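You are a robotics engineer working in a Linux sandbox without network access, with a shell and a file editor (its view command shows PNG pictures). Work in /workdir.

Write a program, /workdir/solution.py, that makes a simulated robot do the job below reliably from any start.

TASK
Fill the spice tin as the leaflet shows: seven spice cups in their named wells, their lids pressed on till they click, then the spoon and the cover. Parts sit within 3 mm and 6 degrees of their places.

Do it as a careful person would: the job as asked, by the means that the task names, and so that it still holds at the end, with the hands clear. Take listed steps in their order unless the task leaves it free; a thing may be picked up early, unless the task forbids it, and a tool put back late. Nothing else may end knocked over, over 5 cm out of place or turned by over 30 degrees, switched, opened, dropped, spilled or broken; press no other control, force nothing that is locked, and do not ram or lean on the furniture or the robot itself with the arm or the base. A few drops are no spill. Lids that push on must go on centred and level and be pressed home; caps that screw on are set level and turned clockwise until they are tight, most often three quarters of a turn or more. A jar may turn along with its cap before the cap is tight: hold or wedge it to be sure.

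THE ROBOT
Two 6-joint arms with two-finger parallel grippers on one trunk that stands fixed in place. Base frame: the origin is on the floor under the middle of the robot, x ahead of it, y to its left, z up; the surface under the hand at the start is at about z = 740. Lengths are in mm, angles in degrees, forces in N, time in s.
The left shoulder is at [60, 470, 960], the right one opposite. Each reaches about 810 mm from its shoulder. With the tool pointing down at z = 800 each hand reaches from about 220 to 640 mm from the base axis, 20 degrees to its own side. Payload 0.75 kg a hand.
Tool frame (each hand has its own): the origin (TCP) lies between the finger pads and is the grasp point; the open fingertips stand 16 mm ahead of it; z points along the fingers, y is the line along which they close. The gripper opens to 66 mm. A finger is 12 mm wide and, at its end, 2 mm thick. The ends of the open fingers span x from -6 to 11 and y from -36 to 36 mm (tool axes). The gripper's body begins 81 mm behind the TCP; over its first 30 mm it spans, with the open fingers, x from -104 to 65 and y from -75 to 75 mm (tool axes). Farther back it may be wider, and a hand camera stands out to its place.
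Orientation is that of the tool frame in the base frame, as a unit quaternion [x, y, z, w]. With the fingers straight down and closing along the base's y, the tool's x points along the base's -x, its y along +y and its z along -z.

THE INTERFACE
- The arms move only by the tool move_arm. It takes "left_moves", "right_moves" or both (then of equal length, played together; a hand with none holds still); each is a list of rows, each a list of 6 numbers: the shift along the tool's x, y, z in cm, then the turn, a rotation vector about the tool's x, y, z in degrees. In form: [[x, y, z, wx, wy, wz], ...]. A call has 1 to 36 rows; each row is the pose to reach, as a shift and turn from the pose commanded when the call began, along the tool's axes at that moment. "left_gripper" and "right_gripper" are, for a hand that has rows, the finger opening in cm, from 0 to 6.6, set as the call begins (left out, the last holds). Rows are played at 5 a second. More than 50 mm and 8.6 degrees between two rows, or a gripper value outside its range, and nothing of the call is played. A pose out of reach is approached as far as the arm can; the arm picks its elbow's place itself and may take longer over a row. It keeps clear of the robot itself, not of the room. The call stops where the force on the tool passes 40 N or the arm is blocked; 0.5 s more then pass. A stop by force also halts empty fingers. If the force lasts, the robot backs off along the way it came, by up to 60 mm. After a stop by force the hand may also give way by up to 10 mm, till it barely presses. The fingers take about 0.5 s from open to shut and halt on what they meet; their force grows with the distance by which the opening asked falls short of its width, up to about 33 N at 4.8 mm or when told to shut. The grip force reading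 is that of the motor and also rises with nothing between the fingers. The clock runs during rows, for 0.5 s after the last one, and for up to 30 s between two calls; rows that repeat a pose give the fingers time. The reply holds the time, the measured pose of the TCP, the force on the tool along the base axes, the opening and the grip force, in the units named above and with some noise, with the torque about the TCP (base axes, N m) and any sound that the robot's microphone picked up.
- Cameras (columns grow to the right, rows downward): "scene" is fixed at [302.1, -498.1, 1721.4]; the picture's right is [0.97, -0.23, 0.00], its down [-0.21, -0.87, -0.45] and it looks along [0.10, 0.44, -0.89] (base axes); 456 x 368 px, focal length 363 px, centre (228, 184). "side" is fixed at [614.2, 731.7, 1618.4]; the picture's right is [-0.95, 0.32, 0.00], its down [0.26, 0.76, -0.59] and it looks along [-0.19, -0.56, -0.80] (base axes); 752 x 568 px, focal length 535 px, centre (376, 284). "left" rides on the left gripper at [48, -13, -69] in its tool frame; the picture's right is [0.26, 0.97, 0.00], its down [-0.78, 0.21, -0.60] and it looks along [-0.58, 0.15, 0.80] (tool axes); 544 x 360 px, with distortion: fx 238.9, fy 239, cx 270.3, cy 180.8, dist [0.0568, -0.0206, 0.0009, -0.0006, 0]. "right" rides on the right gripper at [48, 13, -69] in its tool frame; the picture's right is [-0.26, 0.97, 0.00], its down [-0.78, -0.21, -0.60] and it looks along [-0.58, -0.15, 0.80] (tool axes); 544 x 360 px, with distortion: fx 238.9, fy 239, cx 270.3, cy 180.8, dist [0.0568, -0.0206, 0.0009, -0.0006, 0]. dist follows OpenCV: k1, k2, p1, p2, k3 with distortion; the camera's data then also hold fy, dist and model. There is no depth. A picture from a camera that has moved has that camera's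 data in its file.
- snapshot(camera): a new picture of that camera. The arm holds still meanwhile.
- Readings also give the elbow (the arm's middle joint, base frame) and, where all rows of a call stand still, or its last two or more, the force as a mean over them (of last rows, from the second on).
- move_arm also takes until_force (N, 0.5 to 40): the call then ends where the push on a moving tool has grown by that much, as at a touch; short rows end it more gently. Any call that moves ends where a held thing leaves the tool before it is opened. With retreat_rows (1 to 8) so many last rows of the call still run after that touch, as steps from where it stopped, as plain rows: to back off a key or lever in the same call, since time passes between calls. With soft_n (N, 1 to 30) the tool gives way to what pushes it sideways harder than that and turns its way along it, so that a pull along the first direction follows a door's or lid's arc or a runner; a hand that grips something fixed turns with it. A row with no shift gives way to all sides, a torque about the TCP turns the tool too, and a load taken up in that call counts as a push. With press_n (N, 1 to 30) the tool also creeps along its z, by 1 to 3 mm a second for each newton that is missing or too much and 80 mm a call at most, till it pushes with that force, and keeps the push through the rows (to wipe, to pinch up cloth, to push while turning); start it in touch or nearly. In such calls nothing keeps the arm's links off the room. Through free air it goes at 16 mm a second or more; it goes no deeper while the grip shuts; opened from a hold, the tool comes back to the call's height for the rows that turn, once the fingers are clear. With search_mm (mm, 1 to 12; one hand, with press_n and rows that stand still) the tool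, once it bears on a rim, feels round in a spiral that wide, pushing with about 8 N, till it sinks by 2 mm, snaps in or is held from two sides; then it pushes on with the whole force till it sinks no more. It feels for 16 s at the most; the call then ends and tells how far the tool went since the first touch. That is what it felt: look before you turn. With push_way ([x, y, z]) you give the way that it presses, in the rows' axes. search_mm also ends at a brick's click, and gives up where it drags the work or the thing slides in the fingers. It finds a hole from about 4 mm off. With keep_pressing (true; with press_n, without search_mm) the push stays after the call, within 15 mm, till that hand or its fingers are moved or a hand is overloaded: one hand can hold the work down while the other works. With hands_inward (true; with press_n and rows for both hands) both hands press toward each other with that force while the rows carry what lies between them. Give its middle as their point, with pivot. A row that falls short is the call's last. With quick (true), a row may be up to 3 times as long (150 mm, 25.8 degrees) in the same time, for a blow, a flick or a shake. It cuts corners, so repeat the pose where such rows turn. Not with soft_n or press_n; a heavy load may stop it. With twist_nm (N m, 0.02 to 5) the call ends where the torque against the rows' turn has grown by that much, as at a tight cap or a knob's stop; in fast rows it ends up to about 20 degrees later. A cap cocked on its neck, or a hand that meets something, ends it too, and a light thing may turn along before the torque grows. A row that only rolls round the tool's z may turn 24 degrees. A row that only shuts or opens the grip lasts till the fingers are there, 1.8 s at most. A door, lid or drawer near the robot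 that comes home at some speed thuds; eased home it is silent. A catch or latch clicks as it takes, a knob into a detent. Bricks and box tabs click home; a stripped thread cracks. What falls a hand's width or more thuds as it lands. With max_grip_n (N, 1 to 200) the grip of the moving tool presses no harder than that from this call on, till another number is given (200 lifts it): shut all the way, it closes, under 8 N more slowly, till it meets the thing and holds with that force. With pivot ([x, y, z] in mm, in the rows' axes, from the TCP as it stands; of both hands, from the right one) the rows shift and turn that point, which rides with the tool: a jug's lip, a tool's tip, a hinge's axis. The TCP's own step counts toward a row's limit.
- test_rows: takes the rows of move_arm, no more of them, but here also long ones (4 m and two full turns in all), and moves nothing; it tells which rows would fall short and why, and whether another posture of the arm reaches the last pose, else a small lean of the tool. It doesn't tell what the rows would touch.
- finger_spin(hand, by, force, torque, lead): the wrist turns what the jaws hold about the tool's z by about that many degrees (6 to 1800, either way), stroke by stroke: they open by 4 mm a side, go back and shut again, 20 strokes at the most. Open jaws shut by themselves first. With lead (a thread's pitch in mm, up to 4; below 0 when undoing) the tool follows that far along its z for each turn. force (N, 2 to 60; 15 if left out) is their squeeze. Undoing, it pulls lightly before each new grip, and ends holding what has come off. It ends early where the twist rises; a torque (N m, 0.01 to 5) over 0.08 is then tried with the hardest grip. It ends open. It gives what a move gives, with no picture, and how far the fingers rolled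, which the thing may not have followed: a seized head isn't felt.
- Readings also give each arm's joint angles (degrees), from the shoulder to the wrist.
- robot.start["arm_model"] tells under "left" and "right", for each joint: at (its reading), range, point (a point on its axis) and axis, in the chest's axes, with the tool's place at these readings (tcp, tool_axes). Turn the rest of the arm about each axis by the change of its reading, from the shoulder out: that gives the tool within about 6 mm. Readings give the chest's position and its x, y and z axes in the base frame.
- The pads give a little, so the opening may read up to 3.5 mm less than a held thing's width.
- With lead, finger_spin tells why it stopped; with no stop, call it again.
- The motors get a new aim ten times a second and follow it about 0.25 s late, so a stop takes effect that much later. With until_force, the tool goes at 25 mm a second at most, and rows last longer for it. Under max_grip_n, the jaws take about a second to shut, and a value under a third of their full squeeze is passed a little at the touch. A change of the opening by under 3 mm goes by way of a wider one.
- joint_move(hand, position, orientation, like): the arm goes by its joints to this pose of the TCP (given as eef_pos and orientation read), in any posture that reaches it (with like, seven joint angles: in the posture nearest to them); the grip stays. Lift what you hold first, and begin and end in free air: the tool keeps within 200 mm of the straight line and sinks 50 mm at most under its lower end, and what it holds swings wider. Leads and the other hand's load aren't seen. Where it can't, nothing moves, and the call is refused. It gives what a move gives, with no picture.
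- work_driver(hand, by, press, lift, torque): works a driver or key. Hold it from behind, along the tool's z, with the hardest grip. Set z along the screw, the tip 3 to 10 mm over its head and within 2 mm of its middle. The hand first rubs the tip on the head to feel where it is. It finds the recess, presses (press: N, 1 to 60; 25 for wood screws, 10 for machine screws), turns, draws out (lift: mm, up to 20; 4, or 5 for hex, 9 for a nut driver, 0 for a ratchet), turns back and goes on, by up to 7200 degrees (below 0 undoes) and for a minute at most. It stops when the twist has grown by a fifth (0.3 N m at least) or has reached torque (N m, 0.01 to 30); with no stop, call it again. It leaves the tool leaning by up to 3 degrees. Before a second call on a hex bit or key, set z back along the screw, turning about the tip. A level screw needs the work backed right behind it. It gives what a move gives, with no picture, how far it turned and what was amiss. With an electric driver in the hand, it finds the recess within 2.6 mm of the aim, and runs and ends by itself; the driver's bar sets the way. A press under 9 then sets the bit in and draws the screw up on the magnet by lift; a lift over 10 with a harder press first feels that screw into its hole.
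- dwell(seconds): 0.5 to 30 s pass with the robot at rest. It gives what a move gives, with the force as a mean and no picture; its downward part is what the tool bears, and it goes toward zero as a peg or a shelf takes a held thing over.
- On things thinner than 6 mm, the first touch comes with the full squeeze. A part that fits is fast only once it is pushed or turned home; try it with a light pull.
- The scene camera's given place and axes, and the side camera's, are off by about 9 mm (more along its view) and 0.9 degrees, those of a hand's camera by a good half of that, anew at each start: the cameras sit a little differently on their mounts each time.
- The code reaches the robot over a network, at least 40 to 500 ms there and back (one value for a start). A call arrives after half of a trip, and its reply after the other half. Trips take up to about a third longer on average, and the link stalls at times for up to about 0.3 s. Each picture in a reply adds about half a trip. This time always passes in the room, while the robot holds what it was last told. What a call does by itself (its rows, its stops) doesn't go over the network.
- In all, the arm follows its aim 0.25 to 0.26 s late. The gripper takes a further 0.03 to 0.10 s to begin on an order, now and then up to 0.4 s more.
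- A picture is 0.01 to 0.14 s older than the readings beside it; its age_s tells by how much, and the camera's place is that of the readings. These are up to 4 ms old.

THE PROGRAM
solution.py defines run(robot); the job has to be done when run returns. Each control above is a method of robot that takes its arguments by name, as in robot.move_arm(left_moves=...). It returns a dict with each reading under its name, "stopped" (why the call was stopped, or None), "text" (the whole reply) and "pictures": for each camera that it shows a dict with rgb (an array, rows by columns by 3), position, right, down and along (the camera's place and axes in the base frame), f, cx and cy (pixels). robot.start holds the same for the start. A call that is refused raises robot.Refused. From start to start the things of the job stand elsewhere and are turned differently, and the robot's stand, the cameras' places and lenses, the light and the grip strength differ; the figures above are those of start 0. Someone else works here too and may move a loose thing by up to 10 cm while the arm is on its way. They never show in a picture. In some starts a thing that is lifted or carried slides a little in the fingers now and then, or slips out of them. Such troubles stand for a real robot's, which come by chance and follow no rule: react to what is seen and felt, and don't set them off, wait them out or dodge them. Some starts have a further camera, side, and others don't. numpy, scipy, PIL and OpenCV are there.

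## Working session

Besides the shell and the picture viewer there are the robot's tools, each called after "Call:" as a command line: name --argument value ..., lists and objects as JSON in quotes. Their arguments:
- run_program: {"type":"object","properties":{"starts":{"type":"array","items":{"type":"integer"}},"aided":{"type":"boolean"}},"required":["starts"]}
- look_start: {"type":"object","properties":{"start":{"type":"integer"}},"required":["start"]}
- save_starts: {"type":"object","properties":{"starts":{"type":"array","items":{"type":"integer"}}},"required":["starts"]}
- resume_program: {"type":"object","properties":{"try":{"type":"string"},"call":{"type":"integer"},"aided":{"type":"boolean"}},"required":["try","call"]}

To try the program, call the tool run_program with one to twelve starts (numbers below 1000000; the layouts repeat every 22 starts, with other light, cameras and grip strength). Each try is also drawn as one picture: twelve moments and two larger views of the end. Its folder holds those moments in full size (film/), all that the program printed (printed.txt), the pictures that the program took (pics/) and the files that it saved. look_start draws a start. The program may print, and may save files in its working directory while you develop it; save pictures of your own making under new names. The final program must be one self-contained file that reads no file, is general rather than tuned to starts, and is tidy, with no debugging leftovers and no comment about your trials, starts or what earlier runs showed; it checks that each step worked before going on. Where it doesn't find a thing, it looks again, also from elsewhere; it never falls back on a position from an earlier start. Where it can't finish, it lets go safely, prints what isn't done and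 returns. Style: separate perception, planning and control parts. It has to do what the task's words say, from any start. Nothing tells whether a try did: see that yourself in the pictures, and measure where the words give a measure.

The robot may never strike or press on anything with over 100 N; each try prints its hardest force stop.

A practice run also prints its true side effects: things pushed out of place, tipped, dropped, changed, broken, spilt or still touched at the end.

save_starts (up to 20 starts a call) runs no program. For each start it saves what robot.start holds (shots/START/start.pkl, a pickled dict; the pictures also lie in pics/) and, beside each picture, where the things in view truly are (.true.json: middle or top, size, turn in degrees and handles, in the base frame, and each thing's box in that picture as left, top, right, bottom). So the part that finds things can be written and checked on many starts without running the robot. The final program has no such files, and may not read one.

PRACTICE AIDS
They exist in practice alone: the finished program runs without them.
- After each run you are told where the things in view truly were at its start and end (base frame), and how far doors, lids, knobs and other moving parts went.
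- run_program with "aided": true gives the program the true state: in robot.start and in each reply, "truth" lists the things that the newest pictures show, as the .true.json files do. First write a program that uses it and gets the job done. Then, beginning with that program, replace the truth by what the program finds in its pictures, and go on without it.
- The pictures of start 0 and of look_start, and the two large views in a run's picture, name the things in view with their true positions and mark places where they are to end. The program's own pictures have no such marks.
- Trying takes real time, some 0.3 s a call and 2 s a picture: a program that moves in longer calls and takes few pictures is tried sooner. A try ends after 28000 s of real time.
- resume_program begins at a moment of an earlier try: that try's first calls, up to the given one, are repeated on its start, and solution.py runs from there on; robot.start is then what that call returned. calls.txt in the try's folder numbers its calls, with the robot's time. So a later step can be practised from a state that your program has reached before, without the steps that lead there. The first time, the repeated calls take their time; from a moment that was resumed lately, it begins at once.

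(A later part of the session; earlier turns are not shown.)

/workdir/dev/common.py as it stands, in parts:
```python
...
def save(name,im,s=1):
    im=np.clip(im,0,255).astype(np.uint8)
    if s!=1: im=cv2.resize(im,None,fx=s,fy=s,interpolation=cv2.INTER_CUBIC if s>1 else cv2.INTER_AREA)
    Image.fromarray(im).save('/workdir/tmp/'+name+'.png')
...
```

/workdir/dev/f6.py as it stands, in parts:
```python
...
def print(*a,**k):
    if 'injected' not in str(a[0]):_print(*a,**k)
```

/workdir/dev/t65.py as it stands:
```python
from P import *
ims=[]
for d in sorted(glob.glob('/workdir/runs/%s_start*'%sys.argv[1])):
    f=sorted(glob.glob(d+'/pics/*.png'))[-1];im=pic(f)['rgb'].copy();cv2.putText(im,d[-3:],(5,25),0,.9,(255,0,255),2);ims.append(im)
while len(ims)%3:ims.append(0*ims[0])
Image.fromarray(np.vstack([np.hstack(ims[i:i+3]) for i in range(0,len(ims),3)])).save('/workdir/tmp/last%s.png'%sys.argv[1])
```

View /workdir/tmp/last044.png

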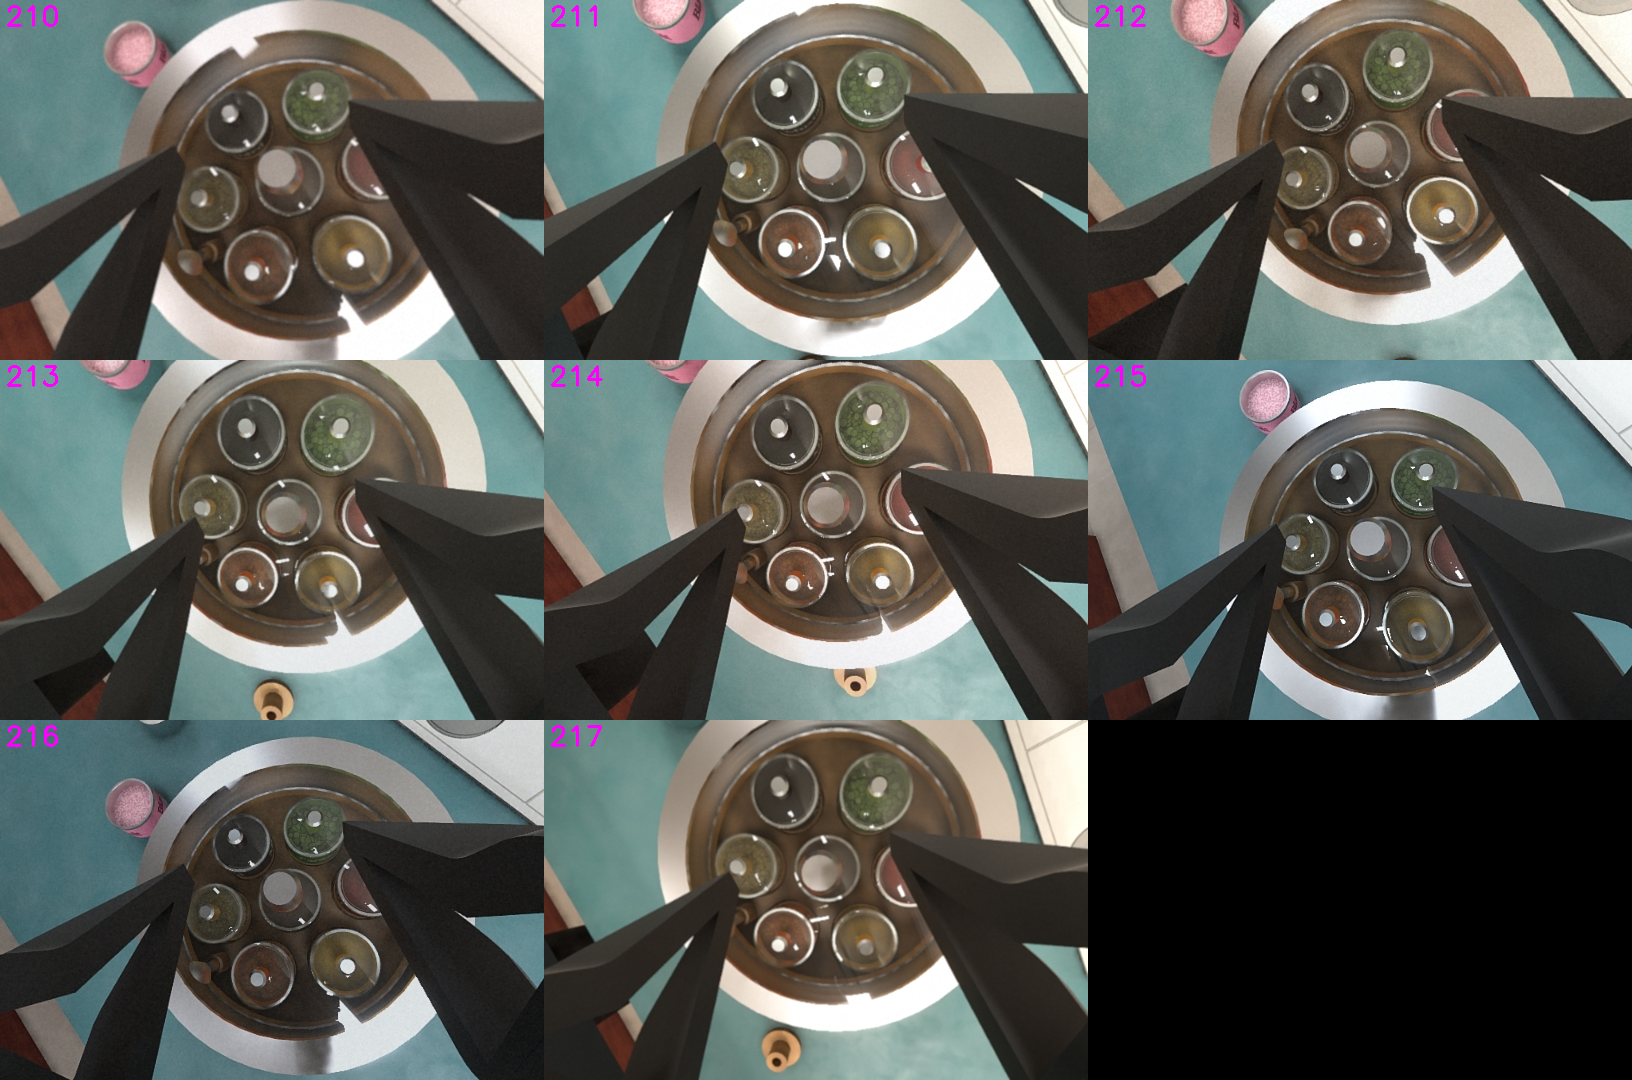

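View /workdir/runs/044_start213/film.png

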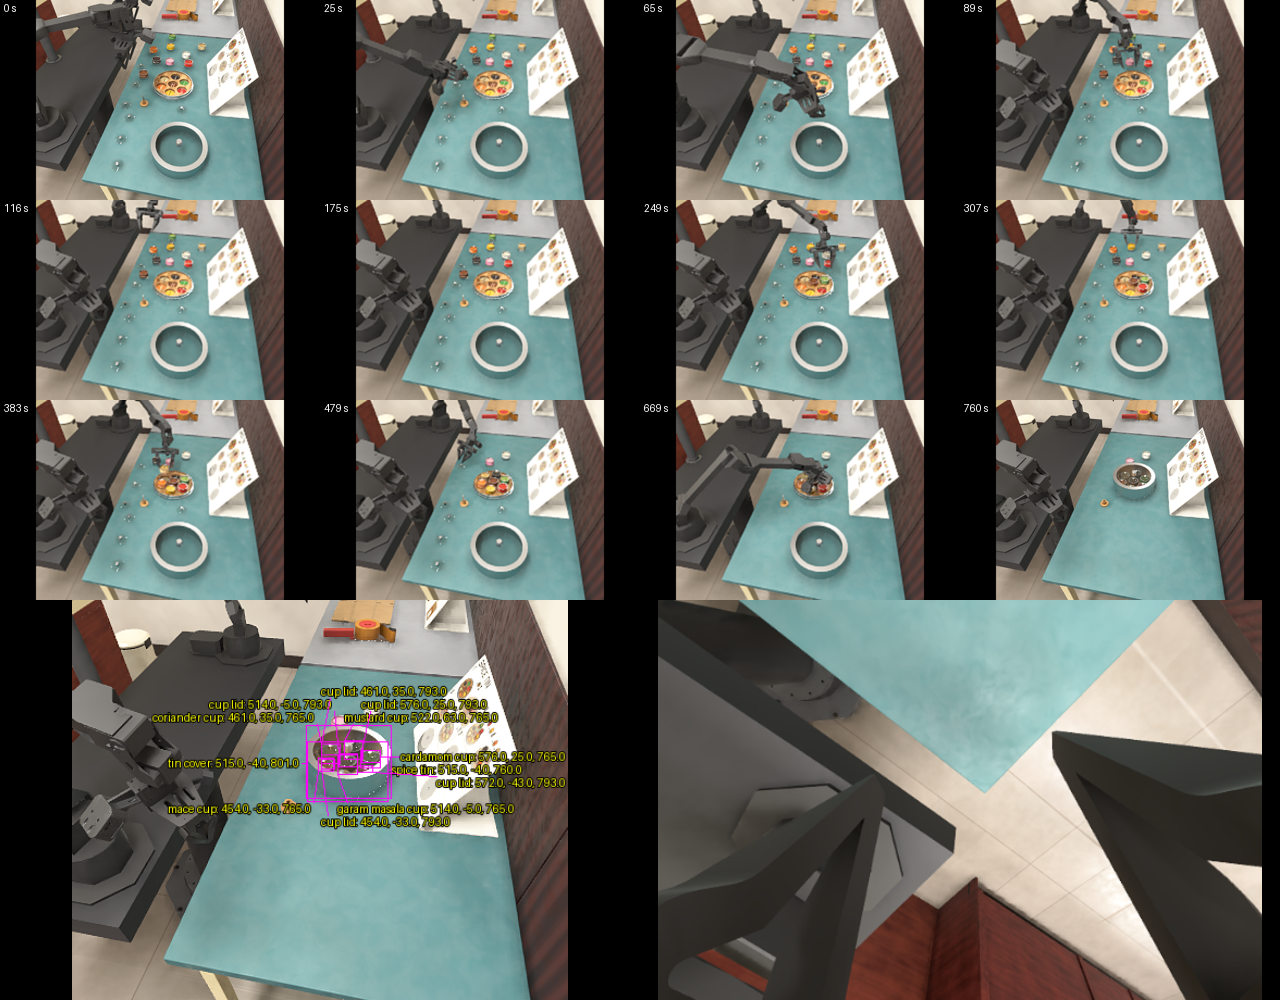

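```bash
cd /workdir; python - <<'E'
import glob,numpy as np
from PIL import Image
F=sorted(glob.glob('runs/044_start213/pics/*.png'));ims=[np.array(Image.open(f).convert('RGB')) for f in (F[-5],F[-2])]
Image.fromarray(np.hstack(ims)).save('tmp/s213.png')
E
for d in runs/043_start* runs/044_start*; do echo -n "$(basename $d):$(grep -c -i 'snap\|click' $d/calls.txt) "; done; echo; head -c 600 runs/044_start213/calls.txt; cat src/*.py | cmp - solution.py && echo same
```

```text
043_start202:104 043_start203:106 043_start204:100 043_start205:109 043_start206:108 043_start207:113 043_start208:111 043_start209:102 044_start210:100 044_start211:99 044_start212:112 044_start213:101 044_start214:99 044_start215:102 044_start216:102 044_start217:99 
1 0.9 s joint_move
2 6.9 s move_arm
3 8.0 s joint_move
4 13.2 s move_arm
5 13.5 s snapshot
6 17.0 s move_arm
7 17.3 s snapshot
8 19.5 s move_arm
9 19.8 s snapshot
10 24.6 s move_arm
11 24.9 s snapshot
12 28.0 s move_arm
13 28.2 s snapshot
14 31.8 s move_arm
15 32.1 s snapshot
16 34.5 s move_arm
17 34.8 s snapshot
18 39.1 s move_arm
19 39.4 s snapshot
20 46.2 s move_arm
21 46.5 s snapshot
22 50.3 s move_arm
23 50.6 s snapshot
24 53.0 s move_arm
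25 53.3 s snapshot
26 55.9 s move_arm
27 56.2 s snapshot
28 59.2 s move_arm
29 59.5 s snapshot
30 61.9 s move_arm
31 62.2 s snapshot
32 64.6 s move_arm
same
```

View /workdir/tmp/s213.png

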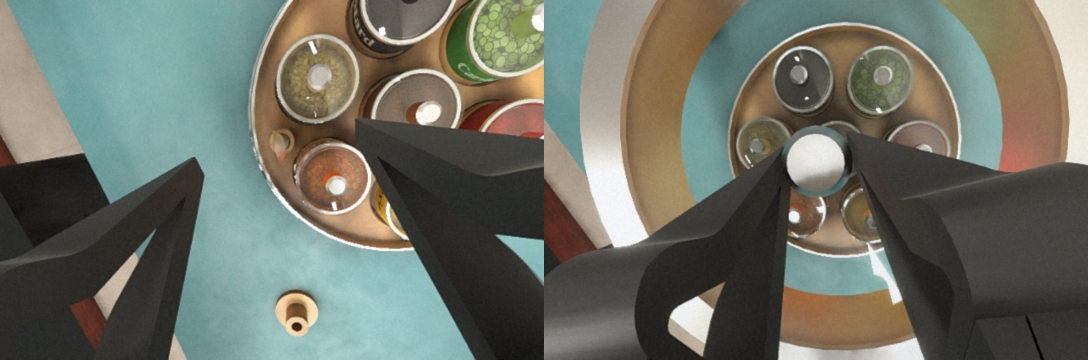

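Call:
run_program --starts '[218,219,220,221,222,223]' --aided false

```text
start 218: the program ran to its end; ended at 709 s after 435 calls; force stops 0; side effects: none; picture: runs/045_start218/film.png
truly, at the start (base frame, mm): spice tin middle [486.0, -2.0, 760.0], turned -86.0 degrees; garam masala cup middle [447.0, 262.0, 761.0], turned 93.0 degrees; turmeric cup middle [543.0, 458.0, 761.0], turned -164.0 degrees; chilli cup middle [304.0, 107.0, 761.0], turned 130.0 degrees; cardamom cup middle [642.0, 304.0, 761.0], turned 171.0 degrees; mustard cup middle [472.0, 365.0, 761.0], turned 163.0 degrees; coriander cup middle [557.0, 371.0, 761.0], turned -160.0 degrees; mace cup middle [378.0, 393.0, 761.0], turned 179.0 degrees; spice spoon middle [374.0, -206.0, 774.0], turned -108.0 degrees; tin cover middle [533.0, -277.0, 787.0], turned -92.0 degrees; cup lid middle [303.0, 5.0, 751.0], turned -176.0 degrees; cup lid middle [306.0, 294.0, 751.0], turned -112.0 degrees; cup lid middle [303.0, -97.0, 751.0], turned -7.0 degrees; cup lid middle [295.0, -186.0, 751.0], turned 163.0 degrees; cup lid middle [299.0, -277.0, 751.0], turned -77.0 degrees; cup lid middle [360.0, -374.0, 751.0], turned 159.0 degrees
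truly, at the end (base frame, mm): spice tin middle [489.0, -6.0, 760.0], turned -86.0 degrees; garam masala cup middle [490.0, -5.0, 765.0], turned 110.0 degrees; turmeric cup middle [493.0, -74.0, 765.0], turned -163.0 degrees; chilli cup middle [551.0, -35.0, 765.0], turned 105.0 degrees; cardamom cup middle [545.0, 32.0, 765.0], turned 144.0 degrees; mustard cup middle [485.0, 61.0, 765.0], turned 164.0 degrees; coriander cup middle [428.0, 25.0, 765.0], turned -129.0 degrees; mace cup middle [432.0, -45.0, 765.0], turned 175.0 degrees; spice spoon middle [400.0, -12.0, 786.0], turned -87.0 degrees; tin cover middle [490.0, -5.0, 801.0], turned -92.0 degrees; cup lid middle [485.0, 61.0, 793.0], turned -139.0 degrees; cup lid middle [545.0, 32.0, 793.0], turned -56.0 degrees; cup lid middle [428.0, 25.0, 793.0], turned -58.0 degrees; cup lid middle [432.0, -45.0, 793.0], turned 114.0 degrees; cup lid middle [551.0, -35.0, 793.0], turned -135.0 degrees; cup lid middle [490.0, -5.0, 793.0], turned 128.0 degrees
Setback: the move stopped: stopped in row 17 (left hand): the held thing left the tool; the commanded pose is now the measured one.
The tin is filled and covered.

start 219: the program ran to its end; ended at 653 s after 421 calls; force stops 0; side effects: none; picture: runs/045_start219/film.png
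truly, at the start (base frame, mm): spice tin middle [440.0, 103.0, 760.0], turned -90.0 degrees; garam masala cup middle [553.0, 289.0, 761.0], turned -92.0 degrees; turmeric cup middle [507.0, 570.0, 761.0], turned -59.0 degrees; chilli cup middle [401.0, 406.0, 761.0], turned 126.0 degrees; cardamom cup middle [372.0, 605.0, 761.0], turned 100.0 degrees; mustard cup middle [663.0, 390.0, 761.0], turned 47.0 degrees; coriander cup middle [265.0, 227.0, 761.0], turned 8.0 degrees; mace cup middle [255.0, 357.0, 761.0], turned 174.0 degrees; spice spoon middle [399.0, -54.0, 774.0], turned -99.0 degrees; tin cover middle [491.0, -238.0, 787.0], turned -91.0 degrees; cup lid middle [317.0, 437.0, 751.0], turned -5.0 degrees; cup lid middle [260.0, 86.0, 751.0], turned 139.0 degrees; cup lid middle [253.0, -15.0, 751.0], turned -88.0 degrees; cup lid middle [261.0, -90.0, 751.0], turned -92.0 degrees; cup lid middle [299.0, -192.0, 751.0], turned 165.0 degrees; cup lid middle [462.0, -434.0, 751.0], turned 118.0 degrees
truly, at the end (base frame, mm): spice tin middle [441.0, 103.0, 760.0], turned -90.0 degrees; garam masala cup middle [442.0, 102.0, 765.0], turned -149.0 degrees; turmeric cup middle [442.0, 34.0, 765.0], turned -120.0 degrees; chilli cup middle [499.0, 68.0, 765.0], turned 155.0 degrees; cardamom cup middle [501.0, 137.0, 765.0], turned 44.0 degrees; mustard cup middle [441.0, 170.0, 765.0], turned -2.0 degrees; coriander cup middle [382.0, 137.0, 765.0], turned 75.0 degrees; mace cup middle [383.0, 69.0, 765.0], turned 169.0 degrees; spice spoon middle [352.0, 104.0, 786.0], turned -89.0 degrees; tin cover middle [441.0, 104.0, 801.0], turned -98.0 degrees; cup lid middle [442.0, 102.0, 793.0], turned -3.0 degrees; cup lid middle [499.0, 68.0, 793.0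], turned -151.0 degrees; cup lid middle [501.0, 137.0, 793.0], turned -21.0 degrees; cup lid middle [441.0, 170.0, 793.0], turned -66.0 degrees; cup lid middle [383.0, 69.0, 793.0], turned 133.0 degrees; cup lid middle [442.0, 34.0, 793.0], turned 120.0 degrees
Setback: the garam masala cup is not where it was.
The tin is filled and covered.

start 220: the program ran to its end; ended at 743 s after 419 calls; force stops 0; side effects: none; picture: runs/045_start220/film.png
truly, at the start (base frame, mm): spice tin middle [560.0, 84.0, 760.0], turned -90.0 degrees; garam masala cup middle [573.0, 494.0, 761.0], turned 113.0 degrees; turmeric cup middle [476.0, 548.0, 761.0], turned -6.0 degrees; chilli cup middle [351.0, 309.0, 761.0], turned 8.0 degrees; cardamom cup middle [754.0, 382.0, 761.0], turned -99.0 degrees; mustard cup middle [422.0, 469.0, 761.0], turned -3.0 degrees; coriander cup middle [608.0, 280.0, 761.0], turned -20.0 degrees; mace cup middle [513.0, 387.0, 761.0], turned 93.0 degrees; spice spoon middle [438.0, -70.0, 774.0], turned -90.0 degrees; tin cover middle [550.0, -210.0, 787.0], turned -90.0 degrees; cup lid middle [354.0, 202.0, 751.0], turned 163.0 degrees; cup lid middle [331.0, 451.0, 751.0], turned -104.0 degrees; cup lid middle [363.0, 28.0, 751.0], turned -63.0 degrees; cup lid middle [365.0, -68.0, 751.0], turned -81.0 degrees; cup lid middle [351.0, -223.0, 751.0], turned -105.0 degrees; cup lid middle [304.0, -372.0, 751.0], turned 114.0 degrees
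truly, at the end (base frame, mm): spice tin middle [564.0, 81.0, 760.0], turned -90.0 degrees; garam masala cup middle [564.0, 80.0, 765.0], turned 103.0 degrees; turmeric cup middle [565.0, 13.0, 765.0], turned -4.0 degrees; chilli cup middle [623.0, 47.0, 765.0], turned 37.0 degrees; cardamom cup middle [622.0, 114.0, 765.0], turned -143.0 degrees; mustard cup middle [564.0, 148.0, 765.0], turned -10.0 degrees; coriander cup middle [504.0, 114.0, 765.0], turned -45.0 degrees; mace cup middle [504.0, 46.0, 765.0], turned 110.0 degrees; spice spoon middle [475.0, 80.0, 786.0], turned -91.0 degrees; tin cover middle [564.0, 81.0, 801.0], turned -106.0 degrees; cup lid middle [622.0, 114.0, 793.0], turned -141.0 degrees; cup lid middle [623.0, 47.0, 793.0], turned -78.0 degrees; cup lid middle [564.0, 148.0, 793.0], turned -27.0 degrees; cup lid middle [564.0, 80.0, 793.0], turned -58.0 degrees; cup lid middle [504.0, 114.0, 793.0], turned -135.0 degrees; cup lid middle [565.0, 13.0, 793.0], turned 65.0 degrees
The tin is filled and covered.

start 221: the program ran to its end; ended at 754 s after 415 calls; force stops 0; side effects: none; picture: runs/045_start221/film.png
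truly, at the start (base frame, mm): spice tin middle [557.0, 55.0, 760.0], turned -97.0 degrees; garam masala cup middle [373.0, 478.0, 761.0], turned -61.0 degrees; turmeric cup middle [670.0, 425.0, 761.0], turned -24.0 degrees; chilli cup middle [365.0, 173.0, 761.0], turned -69.0 degrees; cardamom cup middle [525.0, 531.0, 761.0], turned -149.0 degrees; mustard cup middle [464.0, 345.0, 761.0], turned 127.0 degrees; coriander cup middle [417.0, 259.0, 761.0], turned 108.0 degrees; mace cup middle [464.0, 441.0, 761.0], turned -119.0 degrees; spice spoon middle [437.0, -117.0, 774.0], turned -95.0 degrees; tin cover middle [603.0, -228.0, 787.0], turned -90.0 degrees; cup lid middle [336.0, 346.0, 751.0], turned -112.0 degrees; cup lid middle [360.0, 44.0, 751.0], turned -13.0 degrees; cup lid middle [353.0, -57.0, 751.0], turned -41.0 degrees; cup lid middle [438.0, -231.0, 751.0], turned -169.0 degrees; cup lid middle [481.0, -411.0, 751.0], turned 117.0 degrees; cup lid middle [358.0, -290.0, 751.0], turned 2.0 degrees
truly, at the end (base frame, mm): spice tin middle [557.0, 55.0, 760.0], turned -97.0 degrees; garam masala cup middle [558.0, 55.0, 765.0], turned -42.0 degrees; turmeric cup middle [549.0, -13.0, 765.0], turned -40.0 degrees; chilli cup middle [612.0, 13.0, 765.0], turned -44.0 degrees; cardamom cup middle [619.0, 81.0, 765.0], turned -169.0 degrees; mustard cup middle [565.0, 121.0, 765.0], turned 122.0 degrees; coriander cup middle [502.0, 96.0, 765.0], turned 116.0 degrees; mace cup middle [495.0, 28.0, 765.0], turned -106.0 degrees; spice spoon middle [468.0, 66.0, 786.0], turned -97.0 degrees; tin cover middle [556.0, 55.0, 801.0], turned -97.0 degrees; cup lid middle [612.0, 13.0, 793.0], turned -66.0 degrees; cup lid middle [619.0, 81.0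, 793.0], turned 44.0 degrees; cup lid middle [565.0, 121.0, 793.0], turned -14.0 degrees; cup lid middle [502.0, 96.0, 793.0], turned -172.0 degrees; cup lid middle [495.0, 28.0, 793.0], turned 111.0 degrees; cup lid middle [549.0, -13.0, 793.0], turned -49.0 degrees
Setback: the chilli cup is not where it was.
The tin is filled and covered.

start 222: the program ran to its end; ended at 810 s after 517 calls; force stops 0; side effects: none; picture: runs/045_start222/film.png
truly, at the start (base frame, mm): spice tin middle [556.0, 8.0, 760.0], turned 91.0 degrees; garam masala cup middle [751.0, 461.0, 761.0], turned 133.0 degrees; turmeric cup middle [412.0, 377.0, 761.0], turned 20.0 degrees; chilli cup middle [343.0, 265.0, 761.0], turned -7.0 degrees; cardamom cup middle [479.0, 487.0, 761.0], turned -72.0 degrees; mustard cup middle [392.0, 523.0, 761.0], turned 80.0 degrees; coriander cup middle [702.0, 353.0, 761.0], turned -172.0 degrees; mace cup middle [302.0, 380.0, 761.0], turned 145.0 degrees; spice spoon middle [399.0, -149.0, 774.0], turned -84.0 degrees; tin cover middle [583.0, -338.0, 787.0], turned -3.0 degrees; cup lid middle [296.0, 118.0, 751.0], turned -175.0 degrees; cup lid middle [314.0, 41.0, 751.0], turned 179.0 degrees; cup lid middle [383.0, 154.0, 751.0], turned 162.0 degrees; cup lid middle [341.0, -42.0, 751.0], turned -51.0 degrees; cup lid middle [370.0, -269.0, 751.0], turned -80.0 degrees; cup lid middle [373.0, -356.0, 751.0], turned -110.0 degrees
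truly, at the end (base frame, mm): spice tin middle [529.0, -68.0, 760.0], turned 87.0 degrees; garam masala cup middle [529.0, -67.0, 765.0], turned 104.0 degrees; turmeric cup middle [532.0, 1.0, 765.0], turned 37.0 degrees; chilli cup middle [472.0, -30.0, 765.0], turned 35.0 degrees; cardamom cup middle [469.0, -99.0, 765.0], turned -84.0 degrees; mustard cup middle [525.0, -136.0, 765.0], turned -2.0 degrees; coriander cup middle [587.0, -104.0, 765.0], turned 100.0 degrees; mace cup middle [589.0, -37.0, 765.0], turned 172.0 degrees; spice spoon middle [532.0, -105.0, 762.0], turned -89.0 degrees; tin cover middle [583.0, -338.0, 787.0], turned -3.0 degrees; cup lid middle [589.0, -37.0, 793.0], turned -114.0 degrees; cup lid middle [532.0, 1.0, 793.0], turned -134.0 degrees; cup lid middle [529.0, -67.0, 793.0], turned -155.0 degrees; cup lid middle [472.0, -30.0, 793.0], turned -27.0 degrees; cup lid middle [587.0, -104.0, 793.0], turned -119.0 degrees; cup lid middle [525.0, -136.0, 793.0], turned -148.0 degrees
Setback: the garam masala cup is not where it was.
Setback: the move stopped: stopped in row 10 (left hand): the held thing left the tool; the commanded pose is now the measured one.
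Setback: the move stopped: stopped in row 7 (right hand): the held thing left the tool; the commanded pose is now the measured one.
Giving up: the spoon won't go to its place.
Not done: the spoon is not in its socket; the cover is not on

start 223: the program ran to its end; ended at 618 s after 402 calls; force stops 0; side effects: none; picture: runs/045_start223/film.png
truly, at the start (base frame, mm): spice tin middle [432.0, 56.0, 760.0], turned -96.0 degrees; garam masala cup middle [411.0, 367.0, 761.0], turned 149.0 degrees; turmeric cup middle [525.0, 517.0, 761.0], turned -149.0 degrees; chilli cup middle [285.0, 266.0, 761.0], turned 150.0 degrees; cardamom cup middle [238.0, 384.0, 761.0], turned 103.0 degrees; mustard cup middle [323.0, 394.0, 761.0], turned 22.0 degrees; coriander cup middle [517.0, 402.0, 761.0], turned -82.0 degrees; mace cup middle [403.0, 501.0, 761.0], turned 156.0 degrees; spice spoon middle [335.0, -152.0, 774.0], turned -90.0 degrees; tin cover middle [485.0, -269.0, 787.0], turned -93.0 degrees; cup lid middle [249.0, 141.0, 751.0], turned -30.0 degrees; cup lid middle [251.0, 49.0, 751.0], turned -68.0 degrees; cup lid middle [242.0, -51.0, 751.0], turned -86.0 degrees; cup lid middle [263.0, -146.0, 751.0], turned -88.0 degrees; cup lid middle [259.0, -268.0, 751.0], turned 157.0 degrees; cup lid middle [246.0, -423.0, 751.0], turned 5.0 degrees
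truly, at the end (base frame, mm): spice tin middle [432.0, 56.0, 760.0], turned -96.0 degrees; garam masala cup middle [432.0, 56.0, 765.0], turned 179.0 degrees; turmeric cup middle [426.0, -11.0, 765.0], turned 152.0 degrees; chilli cup middle [488.0, 17.0, 765.0], turned -148.0 degrees; cardamom cup middle [495.0, 83.0, 765.0], turned 154.0 degrees; mustard cup middle [440.0, 123.0, 765.0], turned 31.0 degrees; coriander cup middle [377.0, 95.0, 765.0], turned -100.0 degrees; mace cup middle [370.0, 29.0, 765.0], turned 52.0 degrees; spice spoon middle [343.0, 66.0, 786.0], turned -97.0 degrees; tin cover middle [433.0, 57.0, 801.0], turned -100.0 degrees; cup lid middle [377.0, 95.0, 793.0], turned -1.0 degrees; cup lid middle [495.0, 83.0, 793.0], turned -2.0 degrees; cup lid middle [440.0, 123.0, 793.0], turned -46.0 degrees; cup lid middle [488.0, 17.0, 793.0], turned -127.0 degrees; cup lid middle [426.0, -11.0, 793.0], turned 103.0 degrees; cup lid middle [432.0, 56.0, 793.0], turned -49.0 degrees
The tin is filled and covered.
```

```bash
cd /workdir; cat src/*.py | cmp - solution.py && diff -r src tmp/src_043 && echo same; (cd dev; python t65.py 045); tail -75 runs/045_start222/calls.txt | tr '\n' ';'; echo; ls runs/045_start222/pics/*.png | tail -32 | xargs -n1 basename | tr '\n' ' '; python - <<'E'
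import glob,numpy as np,cv2
from PIL import Image
F=sorted(glob.glob('runs/045_start222/pics/*.png'));ims=[]
for f in F[-26:-18]+F[-1:]:
    im=np.array(Image.open(f).convert('RGB'));cv2.putText(im,f.split('/')[-1][:3],(5,25),0,.9,(255,0,255),2);ims.append(im)
Image.fromarray(np.vstack([np.hstack(ims[i:i+3]) for i in (0,3,6)])).save('tmp/s222.png')
E
```

```text
same
443 718.9 s move_arm;444 719.9 s move_arm;445 720.9 s move_arm;446 721.8 s move_arm;447 722.8 s move_arm;448 724.1 s move_arm;449 726.5 s move_arm;450 727.7 s move_arm;451 727.7 s snapshot;452 730.6 s move_arm;453 730.7 s snapshot;454 732.3 s move_arm;455 732.4 s snapshot;456 733.3 s move_arm;457 734.7 s move_arm;458 736.1 s move_arm;459 737.4 s move_arm;460 738.4 s move_arm;461 739.8 s move_arm;462 744.2 s move_arm;463 744.3 s snapshot;464 746.4 s move_arm;465 747.3 s move_arm;466 748.5 s move_arm;467 749.3 s move_arm;468 750.1 s joint_move;469 751.5 s move_arm;470 751.6 s snapshot;471 757.8 s move_arm;472 763.8 s move_arm;473 769.8 s move_arm;474 769.9 s snapshot;475 773.0 s move_arm;476 773.0 s snapshot;477 775.5 s move_arm;478 775.6 s snapshot;479 779.5 s move_arm;480 779.6 s snapshot;481 780.9 s move_arm;482 781.0 s snapshot;483 782.4 s move_arm;484 782.5 s snapshot;485 783.8 s move_arm;486 783.9 s snapshot;487 785.2 s move_arm;488 785.3 s snapshot;489 786.7 s move_arm;490 786.8 s snapshot;491 788.1 s move_arm;492 788.2 s snapshot;493 789.6 s move_arm;494 789.7 s snapshot;495 791.0 s move_arm;496 791.1 s snapshot;497 792.5 s move_arm;498 792.6 s snapshot;499 793.9 s move_arm;500 794.0 s snapshot;501 795.4 s move_arm;502 795.5 s snapshot;503 796.8 s move_arm;504 796.9 s snapshot;505 798.3 s move_arm;506 798.4 s snapshot;507 799.8 s move_arm;508 799.9 s snapshot;509 801.3 s move_arm;510 801.3 s snapshot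;511 802.7 s move_arm;512 802.8 s snapshot;513 804.4 s move_arm;514 804.4 s snapshot;515 805.8 s move_arm;516 805.9 s snapshot;517 809.6 s move_arm;
450_left.png 458_left.png 466_left.png 469_right.png 473_right.png 496_right.png 498_right.png 500_right.png 509_right.png 516_right.png 520_right.png 522_right.png 524_right.png 527_right.png 529_right.png 531_right.png 533_right.png 535_right.png 537_right.png 539_right.png 541_right.png 543_right.png 545_right.png 547_right.png 549_right.png 551_right.png 553_right.png 555_right.png 557_right.png 559_right.png 561_right.png 563_right.png 
```

View /workdir/tmp/last045.png

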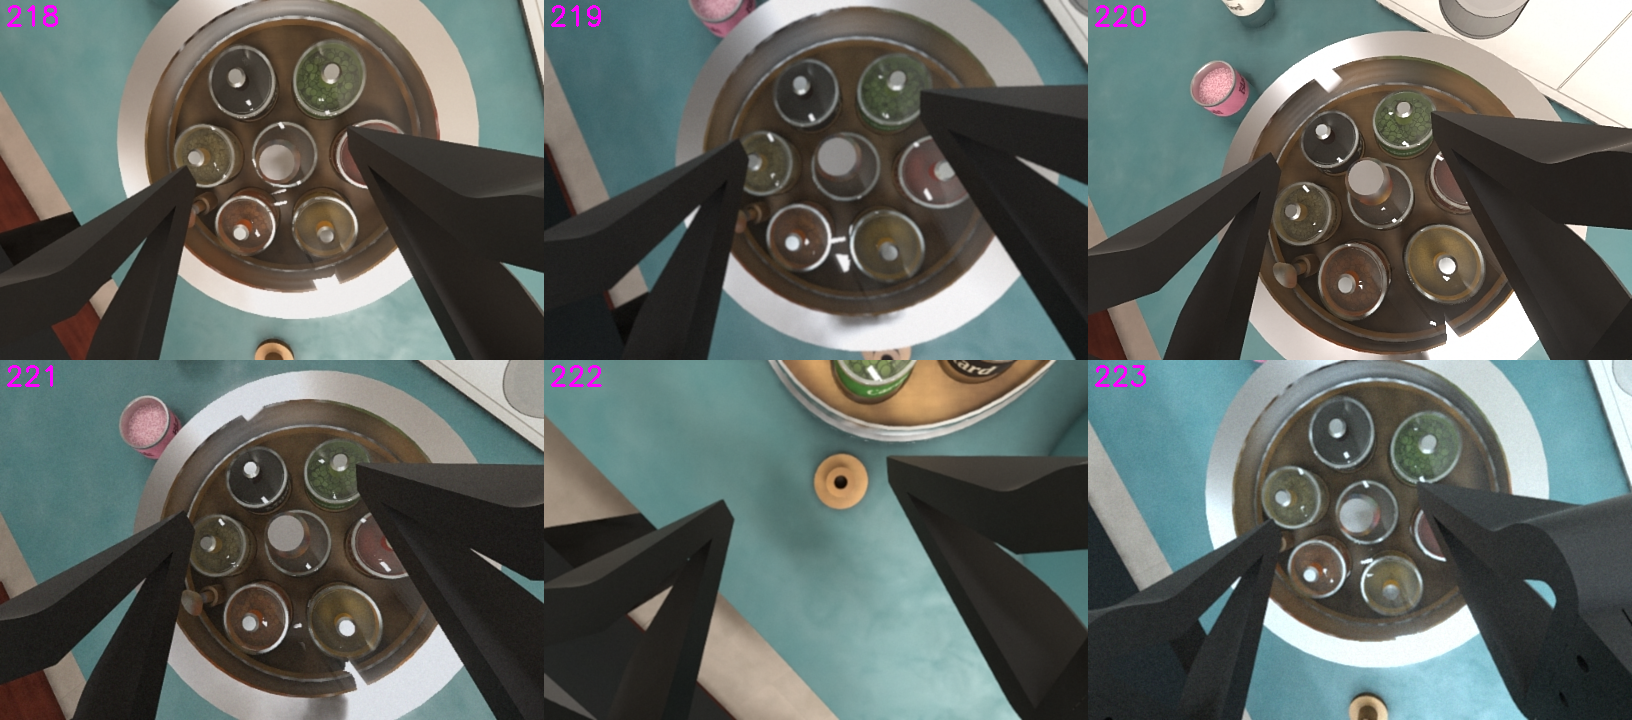

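View /workdir/tmp/s222.png

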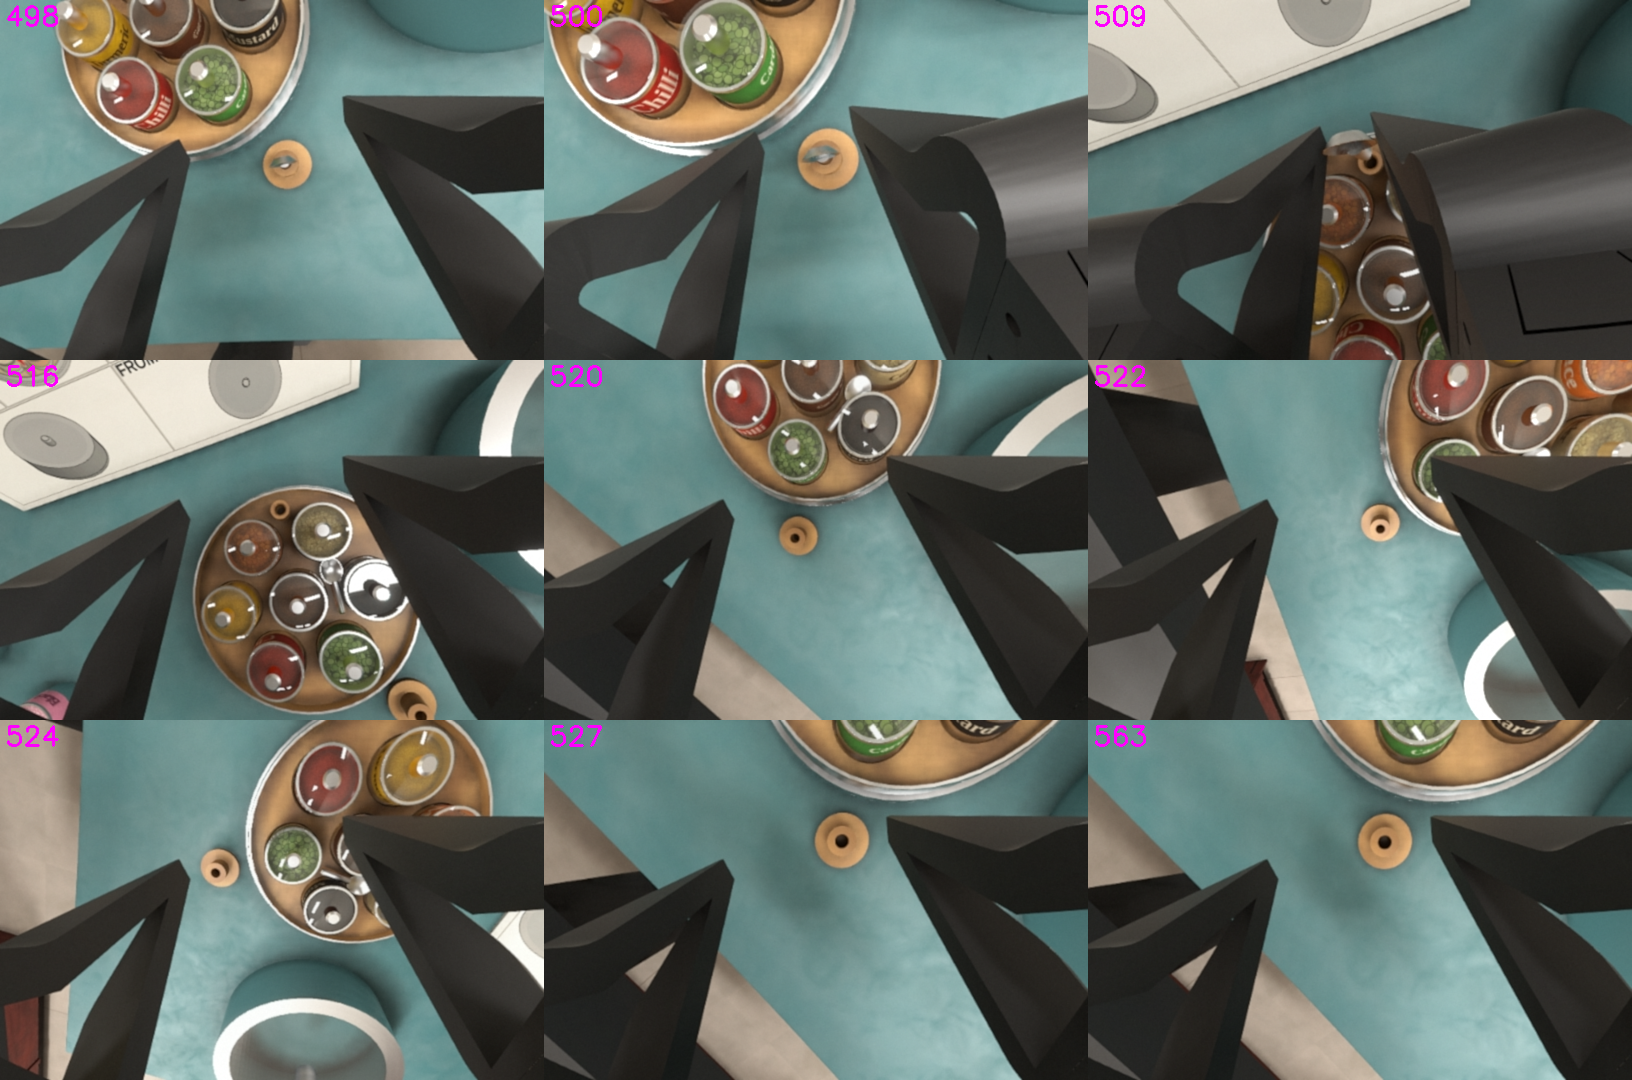

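```bash
cd /workdir; cp solution.py tmp/final_043.py; cat > solution.py <<'E'
def run(robot):
    s = robot.start
    print({k: v for k, v in s.items() if k.startswith("right_") or k in ("time", "stopped", "heard")})
    print([t for t in s.get("truth") or [] if t["name"] in ("spice spoon", "spice tin")])
    r = robot.snapshot(camera="right")
    print({k: v for k, v in r.items() if k.startswith("right_")})
    print([t for t in r.get("truth") or [] if t["name"] in ("spice spoon", "spice tin")])
    r = robot.dwell(seconds=0.5)
    print({k: v for k, v in r.items() if k.startswith("right_")})
E
```

```text
(no output)
```

Call:
resume_program --try "045_start222" --call 462 --aided true

```text
start 222: the program ran to its end; ended at 745 s after 2 calls; force stops 0; side effects: dabba spoon is still touched; picture: runs/046_start222/film.png
truly, at the start (base frame, mm): spice tin middle [556.0, 8.0, 760.0], turned 91.0 degrees; garam masala cup middle [751.0, 461.0, 761.0], turned 133.0 degrees; turmeric cup middle [412.0, 377.0, 761.0], turned 20.0 degrees; chilli cup middle [343.0, 265.0, 761.0], turned -7.0 degrees; cardamom cup middle [479.0, 487.0, 761.0], turned -72.0 degrees; mustard cup middle [392.0, 523.0, 761.0], turned 80.0 degrees; coriander cup middle [702.0, 353.0, 761.0], turned -172.0 degrees; mace cup middle [302.0, 380.0, 761.0], turned 145.0 degrees; spice spoon middle [399.0, -149.0, 774.0], turned -84.0 degrees; tin cover middle [583.0, -338.0, 787.0], turned -3.0 degrees; cup lid middle [296.0, 118.0, 751.0], turned -175.0 degrees; cup lid middle [314.0, 41.0, 751.0], turned 179.0 degrees; cup lid middle [383.0, 154.0, 751.0], turned 162.0 degrees; cup lid middle [341.0, -42.0, 751.0], turned -51.0 degrees; cup lid middle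 [370.0, -269.0, 751.0], turned -80.0 degrees; cup lid middle [373.0, -356.0, 751.0], turned -110.0 degrees
truly, at the end (base frame, mm): spice tin middle [529.0, -68.0, 760.0], turned 87.0 degrees; garam masala cup middle [529.0, -67.0, 765.0], turned 104.0 degrees; turmeric cup middle [532.0, 1.0, 765.0], turned 37.0 degrees; chilli cup middle [472.0, -30.0, 765.0], turned 35.0 degrees; cardamom cup middle [469.0, -99.0, 765.0], turned -84.0 degrees; mustard cup middle [526.0, -135.0, 765.0], turned -1.0 degrees; coriander cup middle [587.0, -104.0, 765.0], turned 100.0 degrees; mace cup middle [589.0, -37.0, 765.0], turned 172.0 degrees; spice spoon middle [619.0, -72.0, 853.0], turned -92.0 degrees; tin cover middle [583.0, -338.0, 787.0], turned -3.0 degrees; cup lid middle [589.0, -37.0, 793.0], turned -114.0 degrees; cup lid middle [532.0, 1.0, 793.0], turned -134.0 degrees; cup lid middle [529.0, -67.0, 793.0], turned -155.0 degrees; cup lid middle [472.0, -30.0, 793.0], turned -27.0 degrees; cup lid middle [587.0, -104.0, 793.0], turned -119.0 degrees; cup lid middle [526.0, -135.0, 793.0], turned -147.0 degrees
{'stopped': None, 'time': 744.2, 'right_eef_pos': [609.3, -72.7, 872.8], 'right_orientation': [0.948, -0.023, 0.318, -0.001], 'right_contact_force': [-12.8, -11.8, 0.0], 'right_wrist_torque': [0.03, -0.03, -0.05], 'right_gripper_width': 20.5, 'right_gripper_force': 17.4, 'right_joint angles': [43.0, 59.2, 0.0, 36.7, -29.3, 59.3, -124.8], 'right_elbow': [271.0, -274.0, 1062.9]}
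[{'name': 'spice tin', 'centre': [529.0, -68.0, 760.0], 'size': [232.0, 232.0, 40.0], 'yaw': 87.0, 'tilt': 0, 'foot_top_z': [740.0, 780.0]}, {'name': 'spice spoon', 'centre': [619.0, -72.0, 853.0], 'size': [22.0, 9.0, 56.0], 'yaw': -92.0, 'tilt': 2, 'foot_top_z': [824.0, 881.0]}]
{}
[{'name': 'spice tin', 'centre': [529.0, -68.0, 760.0], 'size': [232.0, 232.0, 40.0], 'yaw': 87.0, 'tilt': 0, 'foot_top_z': [740.0, 780.0]}, {'name': 'spice spoon', 'centre': [619.0, -72.0, 853.0], 'size': [22.0, 9.0, 56.0], 'yaw': -92.0, 'tilt': 2, 'foot_top_z': [824.0, 881.0]}]
{'right_eef_pos': [609.7, -72.5, 872.8], 'right_orientation': [0.948, -0.023, 0.318, -0.001], 'right_contact_force': [-12.4, -11.9, 0.2], 'right_mean force': [-13.98, -12.38, 0.03], 'right_wrist_torque': [0.08, -0.11, -0.05], 'right_gripper_width': 20.5, 'right_gripper_force': 17.9, 'right_joint angles': [43.0, 59.4, 0.0, 36.2, -29.2, 59.5, -124.8], 'right_elbow': [270.8, -272.9, 1062.0]}
```

Call:
resume_program --try "045_start222" --call 464 --aided true

```text
start 222: the program ran to its end; ended at 749 s after 2 calls; force stops 0; side effects: dabba spoon is still touched; picture: runs/047_start222/film.png
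truly, at the start (base frame, mm): spice tin middle [556.0, 8.0, 760.0], turned 91.0 degrees; garam masala cup middle [751.0, 461.0, 761.0], turned 133.0 degrees; turmeric cup middle [412.0, 377.0, 761.0], turned 20.0 degrees; chilli cup middle [343.0, 265.0, 761.0], turned -7.0 degrees; cardamom cup middle [479.0, 487.0, 761.0], turned -72.0 degrees; mustard cup middle [392.0, 523.0, 761.0], turned 80.0 degrees; coriander cup middle [702.0, 353.0, 761.0], turned -172.0 degrees; mace cup middle [302.0, 380.0, 761.0], turned 145.0 degrees; spice spoon middle [399.0, -149.0, 774.0], turned -84.0 degrees; tin cover middle [583.0, -338.0, 787.0], turned -3.0 degrees; cup lid middle [296.0, 118.0, 751.0], turned -175.0 degrees; cup lid middle [314.0, 41.0, 751.0], turned 179.0 degrees; cup lid middle [383.0, 154.0, 751.0], turned 162.0 degrees; cup lid middle [341.0, -42.0, 751.0], turned -51.0 degrees; cup lid middle [370.0, -269.0, 751.0], turned -80.0 degrees; cup lid middle [373.0, -356.0, 751.0], turned -110.0 degrees
truly, at the end (base frame, mm): spice tin middle [529.0, -68.0, 760.0], turned 87.0 degrees; garam masala cup middle [529.0, -67.0, 765.0], turned 104.0 degrees; turmeric cup middle [532.0, 1.0, 765.0], turned 37.0 degrees; chilli cup middle [472.0, -30.0, 765.0], turned 35.0 degrees; cardamom cup middle [469.0, -99.0, 765.0], turned -84.0 degrees; mustard cup middle [526.0, -135.0, 765.0], turned -1.0 degrees; coriander cup middle [587.0, -104.0, 765.0], turned 100.0 degrees; mace cup middle [589.0, -37.0, 765.0], turned 172.0 degrees; spice spoon middle [460.0, -98.0, 913.0], turned -92.0 degrees; tin cover middle [583.0, -338.0, 787.0], turned -3.0 degrees; cup lid middle [589.0, -37.0, 793.0], turned -114.0 degrees; cup lid middle [532.0, 1.0, 793.0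], turned -134.0 degrees; cup lid middle [529.0, -67.0, 793.0], turned -155.0 degrees; cup lid middle [472.0, -30.0, 793.0], turned -27.0 degrees; cup lid middle [587.0, -104.0, 793.0], turned -119.0 degrees; cup lid middle [526.0, -135.0, 793.0], turned -147.0 degrees
{'stopped': None, 'time': 747.9, 'right_eef_pos': [449.5, -98.2, 932.7], 'right_orientation': [0.949, -0.027, 0.315, 0.002], 'right_contact_force': [7.0, 8.3, -1.1], 'right_wrist_torque': [-0.08, 0.13, -0.01], 'right_gripper_width': 20.5, 'right_gripper_force': 17.4, 'right_joint angles': [54.3, 25.9, 0.0, 85.8, -38.7, 52.9, -102.6], 'right_elbow': [168.0, -320.0, 1203.9]}
[{'name': 'spice tin', 'centre': [529.0, -68.0, 760.0], 'size': [232.0, 232.0, 40.0], 'yaw': 87.0, 'tilt': 0, 'foot_top_z': [740.0, 780.0]}, {'name': 'spice spoon', 'centre': [460.0, -97.0, 913.0], 'size': [22.0, 9.0, 56.0], 'yaw': -92.0, 'tilt': 2, 'foot_top_z': [885.0, 942.0]}]
{}
[{'name': 'spice tin', 'centre': [529.0, -68.0, 760.0], 'size': [232.0, 232.0, 40.0], 'yaw': 87.0, 'tilt': 0, 'foot_top_z': [740.0, 780.0]}, {'name': 'spice spoon', 'centre': [460.0, -97.0, 913.0], 'size': [22.0, 9.0, 56.0], 'yaw': -92.0, 'tilt': 2, 'foot_top_z': [885.0, 942.0]}]
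{'right_eef_pos': [449.2, -98.5, 932.7], 'right_orientation': [0.949, -0.027, 0.315, 0.002], 'right_contact_force': [7.6, 8.4, -0.9], 'right_mean force': [6.51, 8.37, -0.98], 'right_wrist_torque': [-0.06, 0.09, -0.03], 'right_gripper_width': 20.5, 'right_gripper_force': 17.9, 'right_joint angles': [54.3, 25.8, 0.0, 85.9, -38.8, 52.8, -102.6], 'right_elbow': [166.8, -319.9, 1204.0]}
```

```bash
cd /workdir; cp tmp/final_043.py solution.py; cat src/*.py | cmp - solution.py && echo restored
```

```text
restored
```

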